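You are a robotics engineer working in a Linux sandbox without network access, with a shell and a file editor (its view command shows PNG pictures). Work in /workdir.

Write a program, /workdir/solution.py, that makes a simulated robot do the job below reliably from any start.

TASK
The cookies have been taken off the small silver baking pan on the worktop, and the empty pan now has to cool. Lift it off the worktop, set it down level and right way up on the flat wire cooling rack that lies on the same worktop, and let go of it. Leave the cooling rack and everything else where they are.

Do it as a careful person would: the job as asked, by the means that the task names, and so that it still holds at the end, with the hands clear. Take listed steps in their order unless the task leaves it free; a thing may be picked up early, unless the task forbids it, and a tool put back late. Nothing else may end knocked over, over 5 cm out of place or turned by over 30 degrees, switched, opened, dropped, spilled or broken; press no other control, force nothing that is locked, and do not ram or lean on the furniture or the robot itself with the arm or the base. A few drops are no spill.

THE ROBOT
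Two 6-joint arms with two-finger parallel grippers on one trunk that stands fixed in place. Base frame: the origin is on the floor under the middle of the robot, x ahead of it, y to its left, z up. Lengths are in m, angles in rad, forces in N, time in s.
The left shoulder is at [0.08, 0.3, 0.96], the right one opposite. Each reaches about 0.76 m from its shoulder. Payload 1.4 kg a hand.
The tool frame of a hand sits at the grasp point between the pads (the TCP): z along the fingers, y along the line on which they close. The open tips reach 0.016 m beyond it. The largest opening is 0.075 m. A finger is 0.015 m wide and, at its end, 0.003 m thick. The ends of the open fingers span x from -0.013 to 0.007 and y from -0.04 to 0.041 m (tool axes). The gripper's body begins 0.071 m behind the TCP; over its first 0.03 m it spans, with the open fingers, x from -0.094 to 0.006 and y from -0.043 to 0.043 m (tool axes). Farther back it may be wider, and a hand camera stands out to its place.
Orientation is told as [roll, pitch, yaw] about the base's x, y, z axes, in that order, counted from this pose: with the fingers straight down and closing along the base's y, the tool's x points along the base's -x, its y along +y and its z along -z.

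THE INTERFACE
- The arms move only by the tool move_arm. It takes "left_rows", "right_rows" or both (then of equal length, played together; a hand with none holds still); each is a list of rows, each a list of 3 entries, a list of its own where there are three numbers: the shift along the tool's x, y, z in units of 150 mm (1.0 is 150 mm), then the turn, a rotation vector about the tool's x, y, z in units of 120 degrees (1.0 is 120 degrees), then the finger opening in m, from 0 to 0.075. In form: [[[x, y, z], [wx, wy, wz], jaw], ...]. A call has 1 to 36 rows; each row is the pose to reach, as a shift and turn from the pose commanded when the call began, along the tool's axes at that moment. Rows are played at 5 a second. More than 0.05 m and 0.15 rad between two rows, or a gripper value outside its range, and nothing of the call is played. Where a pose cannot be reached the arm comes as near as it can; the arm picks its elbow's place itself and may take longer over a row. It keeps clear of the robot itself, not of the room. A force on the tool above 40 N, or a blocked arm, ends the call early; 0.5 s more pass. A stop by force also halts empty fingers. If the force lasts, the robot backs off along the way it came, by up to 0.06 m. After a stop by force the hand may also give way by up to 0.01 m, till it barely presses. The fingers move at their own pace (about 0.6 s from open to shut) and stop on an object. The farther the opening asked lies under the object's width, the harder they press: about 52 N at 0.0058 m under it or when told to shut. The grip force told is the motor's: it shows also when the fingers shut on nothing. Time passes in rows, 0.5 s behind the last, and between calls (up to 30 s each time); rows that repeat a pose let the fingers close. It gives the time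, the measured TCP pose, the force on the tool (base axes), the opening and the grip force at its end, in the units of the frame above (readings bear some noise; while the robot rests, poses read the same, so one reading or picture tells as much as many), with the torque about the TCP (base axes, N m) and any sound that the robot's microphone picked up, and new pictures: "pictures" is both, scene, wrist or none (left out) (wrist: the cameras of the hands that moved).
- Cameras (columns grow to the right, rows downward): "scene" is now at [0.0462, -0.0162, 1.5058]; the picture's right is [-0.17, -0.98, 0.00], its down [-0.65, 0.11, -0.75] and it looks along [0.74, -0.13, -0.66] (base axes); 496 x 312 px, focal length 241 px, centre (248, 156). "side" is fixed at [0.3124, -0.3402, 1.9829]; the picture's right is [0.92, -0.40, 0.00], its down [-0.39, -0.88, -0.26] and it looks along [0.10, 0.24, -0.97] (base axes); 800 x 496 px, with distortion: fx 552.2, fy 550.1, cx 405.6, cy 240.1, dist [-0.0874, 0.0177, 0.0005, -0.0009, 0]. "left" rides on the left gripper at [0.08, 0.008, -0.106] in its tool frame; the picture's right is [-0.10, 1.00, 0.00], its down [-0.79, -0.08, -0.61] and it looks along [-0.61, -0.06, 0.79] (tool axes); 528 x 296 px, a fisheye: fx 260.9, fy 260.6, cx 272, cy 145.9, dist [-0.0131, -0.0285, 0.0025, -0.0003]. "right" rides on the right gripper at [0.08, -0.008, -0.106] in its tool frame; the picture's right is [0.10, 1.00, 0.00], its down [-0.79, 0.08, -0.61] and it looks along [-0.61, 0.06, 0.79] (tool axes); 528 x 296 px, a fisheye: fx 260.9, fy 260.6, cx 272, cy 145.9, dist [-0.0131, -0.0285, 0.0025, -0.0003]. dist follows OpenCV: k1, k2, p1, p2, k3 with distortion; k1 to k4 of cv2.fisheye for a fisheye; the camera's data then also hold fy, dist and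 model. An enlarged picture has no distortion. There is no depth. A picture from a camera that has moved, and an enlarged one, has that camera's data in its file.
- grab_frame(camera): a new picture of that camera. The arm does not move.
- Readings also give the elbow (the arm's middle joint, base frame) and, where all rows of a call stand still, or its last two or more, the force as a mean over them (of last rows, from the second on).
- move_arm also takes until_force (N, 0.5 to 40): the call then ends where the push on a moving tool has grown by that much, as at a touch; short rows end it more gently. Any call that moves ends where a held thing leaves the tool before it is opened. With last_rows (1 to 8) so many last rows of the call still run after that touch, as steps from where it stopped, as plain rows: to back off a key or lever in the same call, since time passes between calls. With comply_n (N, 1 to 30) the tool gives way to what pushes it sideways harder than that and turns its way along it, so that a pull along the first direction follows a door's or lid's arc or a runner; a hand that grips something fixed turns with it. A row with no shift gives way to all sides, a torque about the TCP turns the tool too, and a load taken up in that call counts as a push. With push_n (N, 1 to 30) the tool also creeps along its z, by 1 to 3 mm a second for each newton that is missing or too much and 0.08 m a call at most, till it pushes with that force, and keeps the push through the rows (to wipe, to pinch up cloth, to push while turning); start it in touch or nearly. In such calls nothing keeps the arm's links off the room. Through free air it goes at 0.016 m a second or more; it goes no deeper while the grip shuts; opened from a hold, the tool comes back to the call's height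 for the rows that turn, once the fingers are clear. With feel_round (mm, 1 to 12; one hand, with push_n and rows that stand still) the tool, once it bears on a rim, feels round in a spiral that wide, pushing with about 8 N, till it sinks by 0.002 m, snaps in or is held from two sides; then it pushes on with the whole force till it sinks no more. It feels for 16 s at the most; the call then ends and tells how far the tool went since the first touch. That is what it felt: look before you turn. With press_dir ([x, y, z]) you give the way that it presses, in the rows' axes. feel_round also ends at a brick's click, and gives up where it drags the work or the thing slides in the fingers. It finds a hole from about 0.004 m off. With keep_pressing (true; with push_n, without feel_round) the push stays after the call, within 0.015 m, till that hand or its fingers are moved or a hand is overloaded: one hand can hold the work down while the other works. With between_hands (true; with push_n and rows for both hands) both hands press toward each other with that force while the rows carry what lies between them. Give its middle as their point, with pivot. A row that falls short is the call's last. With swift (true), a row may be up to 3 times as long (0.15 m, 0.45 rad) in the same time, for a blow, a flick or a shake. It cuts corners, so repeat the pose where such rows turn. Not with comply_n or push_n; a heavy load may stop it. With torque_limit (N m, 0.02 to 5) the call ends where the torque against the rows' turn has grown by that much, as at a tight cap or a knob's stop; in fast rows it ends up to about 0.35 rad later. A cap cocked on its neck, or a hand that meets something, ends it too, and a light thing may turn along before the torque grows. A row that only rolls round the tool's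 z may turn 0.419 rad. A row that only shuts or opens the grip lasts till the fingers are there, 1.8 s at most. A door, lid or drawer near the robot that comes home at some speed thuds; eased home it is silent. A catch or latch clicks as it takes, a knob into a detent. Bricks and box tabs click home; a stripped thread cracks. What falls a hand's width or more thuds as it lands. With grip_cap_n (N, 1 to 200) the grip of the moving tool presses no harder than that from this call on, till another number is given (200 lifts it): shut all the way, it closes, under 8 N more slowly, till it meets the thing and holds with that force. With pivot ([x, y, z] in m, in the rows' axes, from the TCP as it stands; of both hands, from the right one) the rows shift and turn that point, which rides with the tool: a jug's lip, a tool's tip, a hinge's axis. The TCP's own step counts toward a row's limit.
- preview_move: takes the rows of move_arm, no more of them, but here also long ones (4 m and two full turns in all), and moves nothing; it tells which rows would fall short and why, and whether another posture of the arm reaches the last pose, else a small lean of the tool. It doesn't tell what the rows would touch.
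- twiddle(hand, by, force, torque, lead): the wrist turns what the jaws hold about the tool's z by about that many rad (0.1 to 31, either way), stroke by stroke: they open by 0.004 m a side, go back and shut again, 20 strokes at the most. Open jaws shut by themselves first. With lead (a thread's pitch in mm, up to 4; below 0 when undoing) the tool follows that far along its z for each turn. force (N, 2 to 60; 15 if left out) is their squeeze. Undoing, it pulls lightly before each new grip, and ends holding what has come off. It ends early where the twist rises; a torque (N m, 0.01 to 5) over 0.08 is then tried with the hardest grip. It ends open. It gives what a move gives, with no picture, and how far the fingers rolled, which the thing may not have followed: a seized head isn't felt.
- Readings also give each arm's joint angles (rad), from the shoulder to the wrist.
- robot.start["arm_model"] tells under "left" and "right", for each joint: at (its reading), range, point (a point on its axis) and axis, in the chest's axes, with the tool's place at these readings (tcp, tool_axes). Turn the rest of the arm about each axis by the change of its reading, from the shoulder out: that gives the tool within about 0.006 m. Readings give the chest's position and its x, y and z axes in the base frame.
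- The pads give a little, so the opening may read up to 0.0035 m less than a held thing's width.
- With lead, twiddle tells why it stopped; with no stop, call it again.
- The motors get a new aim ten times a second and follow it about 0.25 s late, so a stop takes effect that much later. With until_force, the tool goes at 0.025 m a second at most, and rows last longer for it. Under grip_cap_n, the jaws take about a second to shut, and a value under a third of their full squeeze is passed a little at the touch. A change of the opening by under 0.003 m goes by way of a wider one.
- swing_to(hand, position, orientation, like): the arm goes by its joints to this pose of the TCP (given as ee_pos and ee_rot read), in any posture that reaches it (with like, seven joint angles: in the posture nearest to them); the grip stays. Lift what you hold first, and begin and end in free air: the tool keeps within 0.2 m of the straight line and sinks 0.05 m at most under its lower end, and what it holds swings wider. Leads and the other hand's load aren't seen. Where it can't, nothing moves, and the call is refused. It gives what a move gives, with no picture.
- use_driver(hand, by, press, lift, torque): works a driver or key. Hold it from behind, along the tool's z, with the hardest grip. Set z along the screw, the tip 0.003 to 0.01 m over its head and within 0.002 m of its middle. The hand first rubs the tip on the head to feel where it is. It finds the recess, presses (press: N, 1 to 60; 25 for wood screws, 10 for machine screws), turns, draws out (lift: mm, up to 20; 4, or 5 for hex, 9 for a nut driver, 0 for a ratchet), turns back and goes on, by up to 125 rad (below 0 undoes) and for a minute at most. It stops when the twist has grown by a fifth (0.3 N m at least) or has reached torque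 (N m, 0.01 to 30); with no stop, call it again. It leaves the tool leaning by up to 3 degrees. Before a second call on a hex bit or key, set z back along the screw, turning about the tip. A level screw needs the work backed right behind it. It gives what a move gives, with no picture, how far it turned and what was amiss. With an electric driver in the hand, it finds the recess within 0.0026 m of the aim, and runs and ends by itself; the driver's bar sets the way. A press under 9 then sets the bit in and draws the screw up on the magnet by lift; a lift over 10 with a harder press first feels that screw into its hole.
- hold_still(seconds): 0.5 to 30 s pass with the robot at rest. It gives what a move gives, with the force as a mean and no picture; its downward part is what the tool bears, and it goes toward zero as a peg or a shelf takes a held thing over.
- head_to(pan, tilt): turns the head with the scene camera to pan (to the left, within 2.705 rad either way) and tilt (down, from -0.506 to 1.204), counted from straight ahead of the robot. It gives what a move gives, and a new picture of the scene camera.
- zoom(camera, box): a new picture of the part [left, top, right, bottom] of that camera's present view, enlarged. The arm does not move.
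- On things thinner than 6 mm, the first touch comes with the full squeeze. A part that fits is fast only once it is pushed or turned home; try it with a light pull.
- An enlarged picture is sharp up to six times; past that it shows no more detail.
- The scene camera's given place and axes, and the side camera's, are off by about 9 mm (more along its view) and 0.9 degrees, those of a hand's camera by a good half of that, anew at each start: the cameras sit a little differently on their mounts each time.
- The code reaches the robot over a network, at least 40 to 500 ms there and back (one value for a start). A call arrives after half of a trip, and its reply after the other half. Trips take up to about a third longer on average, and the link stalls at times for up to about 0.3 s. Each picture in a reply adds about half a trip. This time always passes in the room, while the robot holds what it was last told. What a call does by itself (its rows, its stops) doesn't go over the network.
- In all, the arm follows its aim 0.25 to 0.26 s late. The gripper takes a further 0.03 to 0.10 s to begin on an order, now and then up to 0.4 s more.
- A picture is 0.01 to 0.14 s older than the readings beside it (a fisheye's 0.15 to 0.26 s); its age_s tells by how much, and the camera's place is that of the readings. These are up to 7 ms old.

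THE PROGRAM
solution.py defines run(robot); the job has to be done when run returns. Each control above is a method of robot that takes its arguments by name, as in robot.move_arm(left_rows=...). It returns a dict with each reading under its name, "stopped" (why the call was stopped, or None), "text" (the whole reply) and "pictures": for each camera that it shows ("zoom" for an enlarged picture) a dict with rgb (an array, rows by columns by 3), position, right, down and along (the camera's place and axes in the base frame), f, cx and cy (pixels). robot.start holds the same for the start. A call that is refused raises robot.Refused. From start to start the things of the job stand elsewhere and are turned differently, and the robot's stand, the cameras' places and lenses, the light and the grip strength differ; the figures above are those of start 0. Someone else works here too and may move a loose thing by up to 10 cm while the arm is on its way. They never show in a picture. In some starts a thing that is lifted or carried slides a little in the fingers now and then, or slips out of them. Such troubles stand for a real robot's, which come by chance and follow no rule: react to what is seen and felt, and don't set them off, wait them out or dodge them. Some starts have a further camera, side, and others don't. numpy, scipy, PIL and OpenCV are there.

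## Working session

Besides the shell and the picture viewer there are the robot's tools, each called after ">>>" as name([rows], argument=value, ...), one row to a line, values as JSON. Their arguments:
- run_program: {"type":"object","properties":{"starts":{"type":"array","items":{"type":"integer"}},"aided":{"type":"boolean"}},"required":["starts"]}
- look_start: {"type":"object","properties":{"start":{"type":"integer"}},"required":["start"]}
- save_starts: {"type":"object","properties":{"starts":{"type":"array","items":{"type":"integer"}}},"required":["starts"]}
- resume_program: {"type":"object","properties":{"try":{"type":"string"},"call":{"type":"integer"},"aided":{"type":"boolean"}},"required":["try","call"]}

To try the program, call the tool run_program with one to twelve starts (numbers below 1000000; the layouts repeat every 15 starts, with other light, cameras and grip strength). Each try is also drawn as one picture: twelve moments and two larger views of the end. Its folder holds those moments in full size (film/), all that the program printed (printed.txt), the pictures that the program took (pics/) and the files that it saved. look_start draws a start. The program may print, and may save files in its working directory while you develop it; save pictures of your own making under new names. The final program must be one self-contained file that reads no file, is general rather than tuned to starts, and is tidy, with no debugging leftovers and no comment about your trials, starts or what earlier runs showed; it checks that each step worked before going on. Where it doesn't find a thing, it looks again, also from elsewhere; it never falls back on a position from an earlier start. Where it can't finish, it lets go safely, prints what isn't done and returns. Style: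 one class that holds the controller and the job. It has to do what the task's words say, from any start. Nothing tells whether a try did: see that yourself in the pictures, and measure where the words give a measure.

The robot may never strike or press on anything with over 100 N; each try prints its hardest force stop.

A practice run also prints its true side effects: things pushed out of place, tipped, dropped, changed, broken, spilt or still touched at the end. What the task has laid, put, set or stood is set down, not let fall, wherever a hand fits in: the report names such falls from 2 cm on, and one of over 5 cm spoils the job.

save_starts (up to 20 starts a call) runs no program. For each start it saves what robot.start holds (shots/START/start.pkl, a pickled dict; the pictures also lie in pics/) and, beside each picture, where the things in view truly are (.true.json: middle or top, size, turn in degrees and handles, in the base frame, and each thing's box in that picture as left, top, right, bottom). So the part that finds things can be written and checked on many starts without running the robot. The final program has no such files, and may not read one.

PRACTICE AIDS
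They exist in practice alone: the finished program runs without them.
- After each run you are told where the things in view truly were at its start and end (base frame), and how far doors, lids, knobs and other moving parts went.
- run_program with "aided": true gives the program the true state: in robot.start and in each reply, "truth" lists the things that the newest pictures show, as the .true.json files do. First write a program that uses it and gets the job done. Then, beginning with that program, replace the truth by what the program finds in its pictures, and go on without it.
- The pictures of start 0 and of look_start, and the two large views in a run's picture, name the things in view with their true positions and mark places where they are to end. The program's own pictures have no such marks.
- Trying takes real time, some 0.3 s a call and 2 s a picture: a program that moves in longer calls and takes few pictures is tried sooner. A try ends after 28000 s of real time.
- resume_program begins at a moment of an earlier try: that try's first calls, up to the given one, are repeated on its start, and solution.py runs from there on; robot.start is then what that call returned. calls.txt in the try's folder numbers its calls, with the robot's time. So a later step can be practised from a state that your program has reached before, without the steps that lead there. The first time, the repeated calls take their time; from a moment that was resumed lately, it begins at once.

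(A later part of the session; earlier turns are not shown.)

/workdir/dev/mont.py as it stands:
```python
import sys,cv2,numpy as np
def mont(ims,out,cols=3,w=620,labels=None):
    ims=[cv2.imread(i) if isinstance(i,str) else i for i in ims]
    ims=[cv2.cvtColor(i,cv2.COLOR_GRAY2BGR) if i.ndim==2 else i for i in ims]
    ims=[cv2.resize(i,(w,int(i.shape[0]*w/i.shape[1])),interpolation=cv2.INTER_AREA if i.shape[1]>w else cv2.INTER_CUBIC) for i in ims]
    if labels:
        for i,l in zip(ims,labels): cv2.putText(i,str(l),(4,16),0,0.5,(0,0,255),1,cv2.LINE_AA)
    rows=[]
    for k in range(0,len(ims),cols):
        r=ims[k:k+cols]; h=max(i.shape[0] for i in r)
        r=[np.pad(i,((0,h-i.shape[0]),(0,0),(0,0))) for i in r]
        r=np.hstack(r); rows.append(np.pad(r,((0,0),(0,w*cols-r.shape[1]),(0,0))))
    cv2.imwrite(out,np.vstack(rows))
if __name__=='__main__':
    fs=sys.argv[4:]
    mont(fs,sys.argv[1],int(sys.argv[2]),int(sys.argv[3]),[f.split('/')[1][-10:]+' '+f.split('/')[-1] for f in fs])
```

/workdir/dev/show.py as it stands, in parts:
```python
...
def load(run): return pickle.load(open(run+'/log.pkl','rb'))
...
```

View /workdir/dev/end36.png

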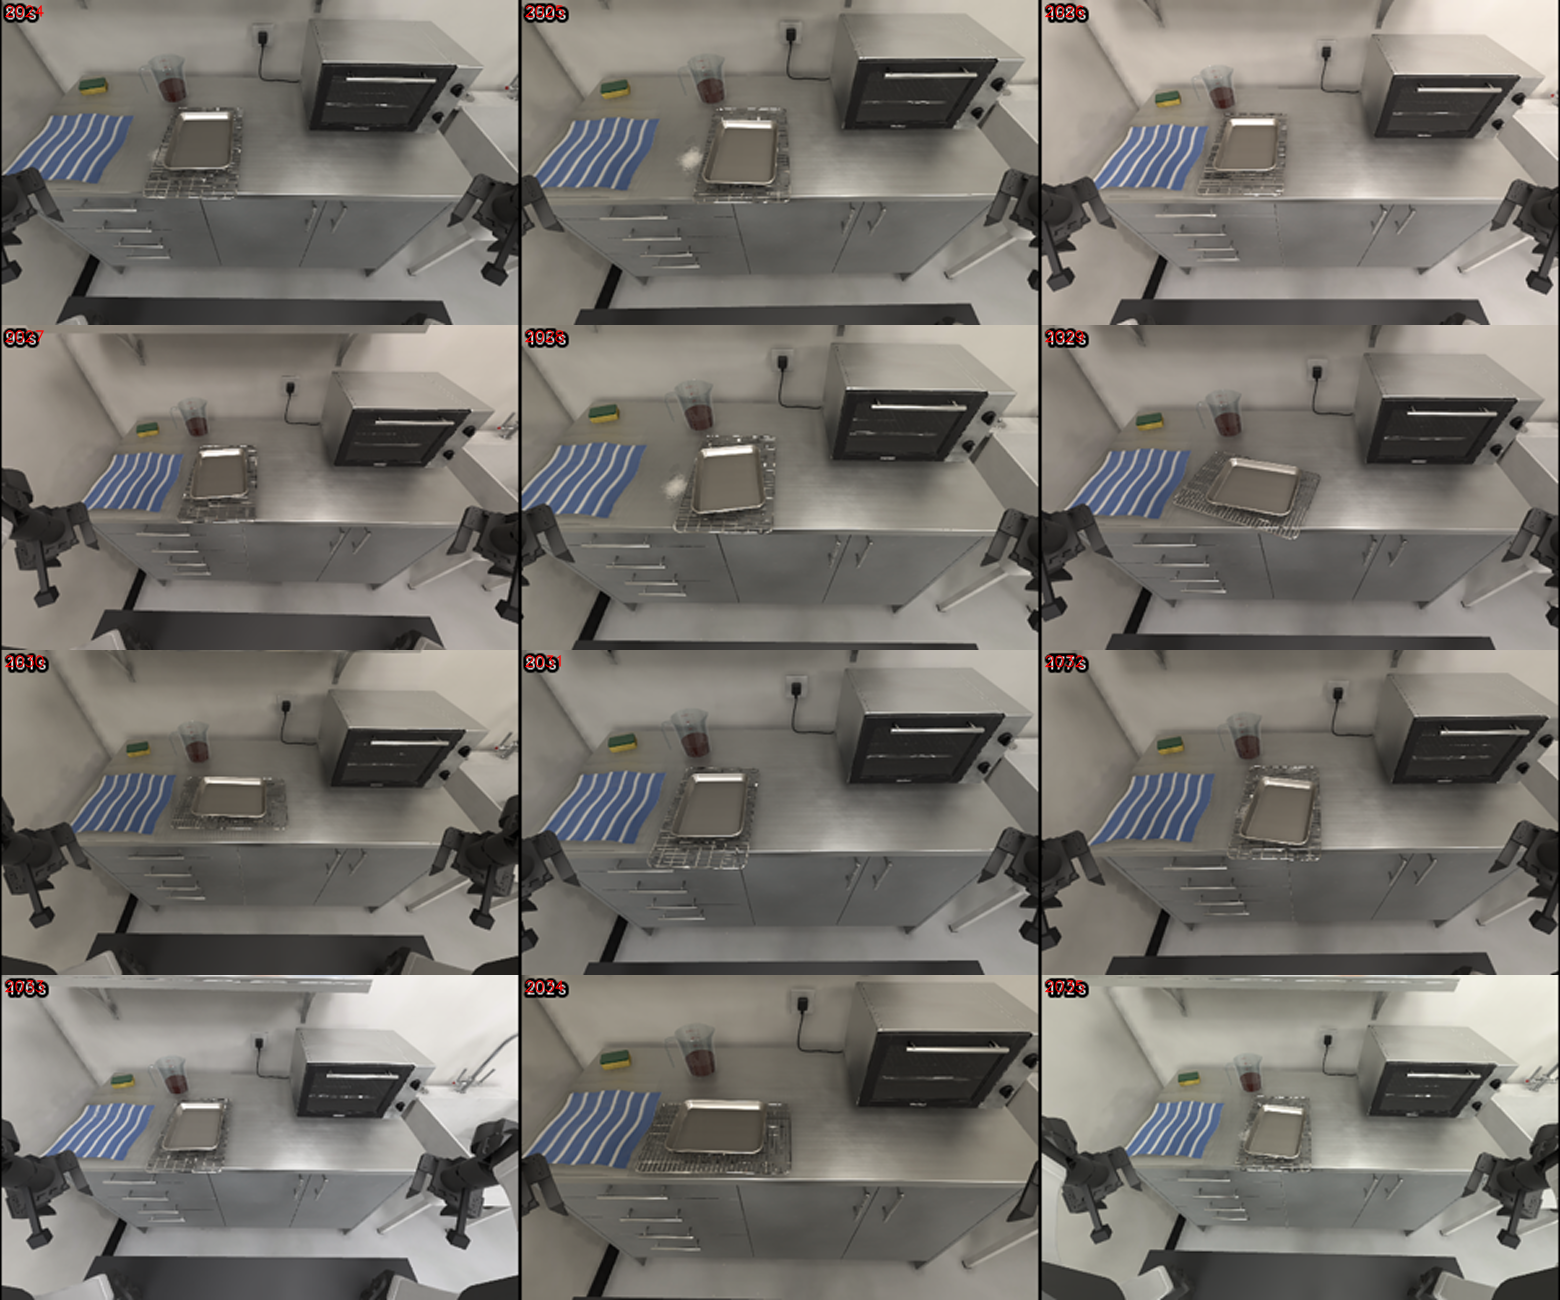

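```bash
cd /workdir/runs && for s in 2025 2029 2034; do echo == $s; cut -c1-170 036_start$s/calls.txt | head -60; ls 036_start$s/pics | grep png | head -40 | tr '\n' ' '; echo; done; grep -n "slipped out\|is sliding\|not where it was\|has been moved" ../solution.py
```

```text
== 2025
1 2.8 s move_arm
2 5.5 s move_arm
3 7.0 s head_to
4 7.6 s zoom
5 8.2 s zoom
6 8.7 s zoom
7 10.8 s zoom
8 13.2 s zoom
9 19.4 s move_arm
10 22.0 s move_arm
11 23.7 s move_arm
12 25.4 s move_arm
13 26.0 s zoom
14 27.9 s move_arm
15 29.9 s move_arm
16 31.8 s move_arm
17 33.5 s move_arm
18 35.3 s move_arm
19 37.0 s move_arm
20 38.7 s move_arm
21 40.4 s move_arm
22 42.5 s move_arm
23 43.1 s zoom
24 45.2 s move_arm
25 47.6 s move_arm
26 49.8 s move_arm
27 50.8 s zoom
28 53.0 s move_arm
29 55.4 s move_arm
30 57.8 s move_arm
31 60.1 s move_arm
32 61.7 s move_arm
33 63.6 s move_arm
34 65.9 s move_arm
35 70.7 s move_arm
36 72.1 s head_to
37 72.6 s zoom
38 73.2 s zoom
39 73.8 s zoom
40 75.9 s zoom
41 78.0 s zoom
42 87.3 s move_arm
43 89.8 s move_arm
44 91.4 s hold_still
45 91.7 s grab_frame
46 94.0 s move_arm
47 95.8 s move_arm
48 97.5 s move_arm
49 99.0 s move_arm
50 99.7 s zoom
51 101.5 s move_arm
52 103.5 s move_arm
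53 105.4 s move_arm
54 107.1 s move_arm
55 108.9 s move_arm
56 110.6 s move_arm
57 112.4 s move_arm
58 114.5 s move_arm
59 115.1 s zoom
60 117.3 s move_arm
000_left.png 000_right.png 000_scene.png 000_side.png 004_scene.png 005_zoom.png 006_zoom.png 007_zoom.png 008_zoom.png 009_zoom.png 011_right.png 013_right.png 014_right.png 015_right.png 017_zoom.png 018_right.png 019_right.png 020_right.png 022_right.png 023_right.png 024_right.png 026_right.png 027_right.png 028_right.png 030_zoom.png 031_right.png 032_right.png 034_right.png 035_zoom.png 036_right.png 038_right.png 039_right.png 047_scene.png 048_zoom.png 049_zoom.png 050_zoom.png 051_zoom.png 052_zoom.png 054_left.png 056_left.png 
== 2029
1 2.8 s move_arm
2 5.3 s move_arm
3 6.5 s head_to
4 6.8 s zoom
5 7.1 s zoom
6 7.3 s zoom
7 9.1 s zoom
8 11.1 s zoom
9 17.5 s move_arm
10 19.7 s move_arm
11 21.1 s move_arm
12 22.5 s hold_still
13 22.7 s grab_frame
14 24.7 s move_arm
15 26.6 s move_arm
16 28.8 s move_arm
17 33.9 s move_arm
18 35.0 s head_to
19 35.3 s zoom
20 35.6 s zoom
21 35.8 s zoom
22 37.7 s zoom
23 39.8 s zoom
24 46.0 s move_arm
25 48.4 s move_arm
26 49.8 s move_arm
27 51.3 s move_arm
28 51.6 s zoom
29 53.4 s move_arm
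30 55.0 s move_arm
31 56.6 s move_arm
32 58.1 s move_arm
33 59.5 s move_arm
34 61.0 s move_arm
35 62.5 s move_arm
36 64.3 s move_arm
37 64.6 s zoom
38 66.5 s move_arm
39 68.5 s move_arm
40 70.5 s move_arm
41 71.1 s zoom
42 73.0 s move_arm
43 75.2 s move_arm
44 77.4 s move_arm
45 79.6 s move_arm
46 81.7 s move_arm
47 83.9 s move_arm
48 85.9 s move_arm
49 88.0 s move_arm
50 90.2 s move_arm
51 92.1 s move_arm
52 94.2 s move_arm
53 96.4 s move_arm
54 98.4 s move_arm
55 99.0 s zoom
56 100.8 s move_arm
57 102.3 s move_arm
58 103.4 s move_arm
59 104.7 s move_arm
60 105.8 s move_arm
000_left.png 000_right.png 000_scene.png 000_side.png 004_scene.png 005_zoom.png 006_zoom.png 007_zoom.png 008_zoom.png 009_zoom.png 010_right.png 012_right.png 013_right.png 016_right.png 023_scene.png 024_zoom.png 025_zoom.png 026_zoom.png 027_zoom.png 028_zoom.png 029_right.png 031_right.png 032_right.png 033_right.png 035_zoom.png 036_right.png 037_right.png 038_right.png 040_right.png 041_right.png 042_right.png 043_right.png 045_right.png 046_zoom.png 047_right.png 048_right.png 050_right.png 051_zoom.png 052_right.png 053_right.png 
== 2034
1 2.7 s move_arm
2 5.2 s move_arm
3 6.4 s head_to
4 6.7 s zoom
5 7.0 s zoom
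6 7.2 s zoom
7 8.7 s zoom
8 10.4 s zoom
9 16.9 s move_arm
10 18.9 s move_arm
11 20.4 s move_arm
12 21.8 s hold_still
13 22.0 s grab_frame
14 24.0 s move_arm
15 25.2 s move_arm
16 26.5 s move_arm
17 26.9 s zoom
18 28.7 s move_arm
19 30.4 s move_arm
20 32.5 s move_arm
21 37.6 s move_arm
22 38.8 s head_to
23 39.1 s zoom
24 39.3 s zoom
25 39.6 s zoom
26 41.3 s zoom
27 43.1 s zoom
28 49.8 s move_arm
29 51.8 s move_arm
30 53.3 s move_arm
31 54.7 s move_arm
32 55.1 s zoom
33 56.8 s move_arm
34 58.5 s move_arm
35 60.2 s move_arm
36 61.6 s move_arm
37 63.1 s move_arm
38 64.5 s move_arm
39 66.4 s move_arm
40 66.7 s zoom
41 68.6 s move_arm
42 70.5 s move_arm
43 72.5 s move_arm
44 73.2 s zoom
45 75.0 s move_arm
46 77.2 s move_arm
47 78.9 s move_arm
48 81.1 s move_arm
49 83.2 s move_arm
50 85.7 s move_arm
51 87.8 s move_arm
52 90.1 s move_arm
53 92.3 s move_arm
54 94.3 s move_arm
55 96.5 s move_arm
56 98.4 s move_arm
57 100.5 s move_arm
58 102.6 s move_arm
59 103.3 s zoom
60 105.1 s move_arm
000_left.png 000_right.png 000_scene.png 000_side.png 004_scene.png 005_zoom.png 006_zoom.png 007_zoom.png 008_zoom.png 009_zoom.png 010_right.png 012_right.png 013_right.png 015_right.png 017_right.png 018_right.png 019_right.png 020_zoom.png 027_scene.png 028_zoom.png 029_zoom.png 030_zoom.png 031_zoom.png 032_zoom.png 033_right.png 035_right.png 036_right.png 037_right.png 038_zoom.png 040_right.png 041_right.png 042_right.png 044_right.png 045_right.png 046_right.png 047_right.png 049_zoom.png 050_right.png 051_right.png 052_right.png 
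269:            raise RuntimeError("the pan has slipped out of the fingers")
273:            raise RuntimeError("the pan is sliding in the fingers")
573:                    raise RuntimeError("the pan has been moved")
605:        raise RuntimeError("the pan is not where it was")
```

```bash
cd /workdir/runs && python3 ../dev/mont.py /workdir/dev/inc36.png 3 520 ./036_start2029/pics/004_scene.png ./036_start2029/pics/023_scene.png ./036_start2029/pics/013_right.png ./036_start2034/pics/004_scene.png ./036_start2034/pics/027_scene.png ./036_start2034/pics/020_zoom.png ./036_start2025/pics/036_right.png ./036_start2025/pics/039_right.png ./036_start2025/pics/047_scene.png && python3 - <<'EOF'
import json,glob
for f in sorted(glob.glob('/workdir/runs/036_start2025/pics/0[23]*_right.json')):
    d=json.load(open(f)); print(f[-16:], d.get('position'))
EOF
```

```text
s/020_right.json [0.3548, -0.3229, 1.0132]
s/022_right.json [0.3563, -0.3242, 1.0095]
s/023_right.json [0.3579, -0.3248, 1.0096]
s/024_right.json [0.3604, -0.3258, 1.0091]
s/026_right.json [0.3615, -0.3262, 1.0087]
s/027_right.json [0.3654, -0.3288, 1.0068]
s/028_right.json [0.366, -0.33, 1.0048]
s/031_right.json [0.3287, -0.3331, 1.0069]
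s/032_right.json [0.3225, -0.3305, 1.0308]
s/034_right.json [0.3279, -0.3291, 1.0389]
s/036_right.json [0.327, -0.3129, 1.0467]
s/038_right.json [0.3277, -0.2744, 1.0442]
s/039_right.json [0.3282, -0.2361, 1.0473]
```

View /workdir/dev/inc36.png

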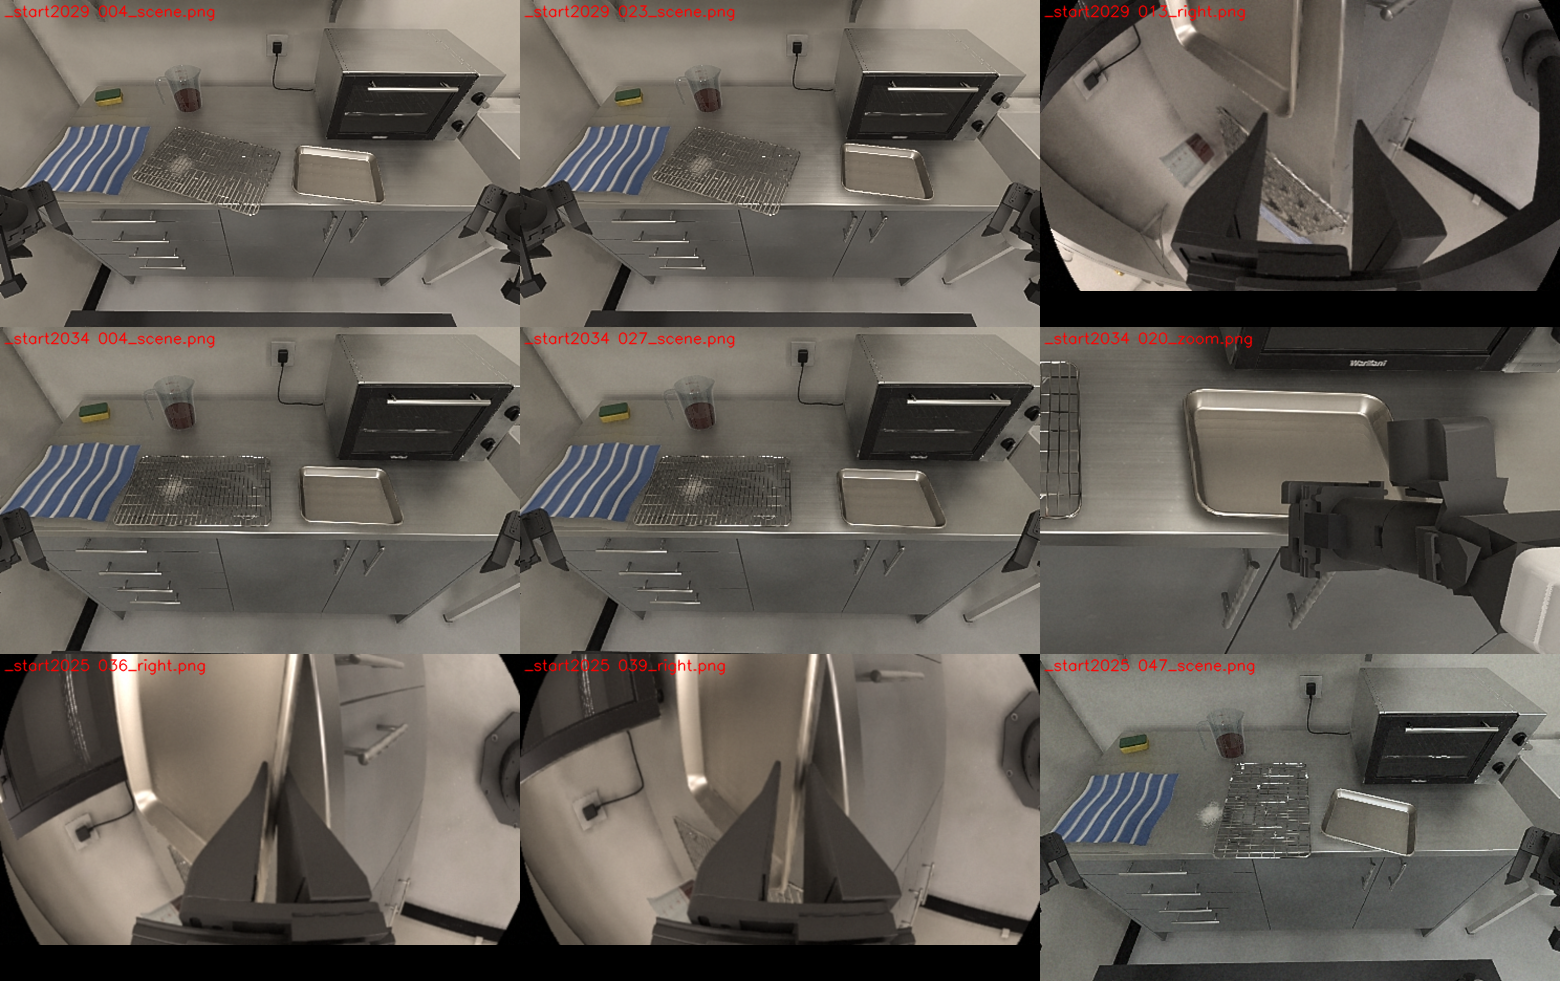

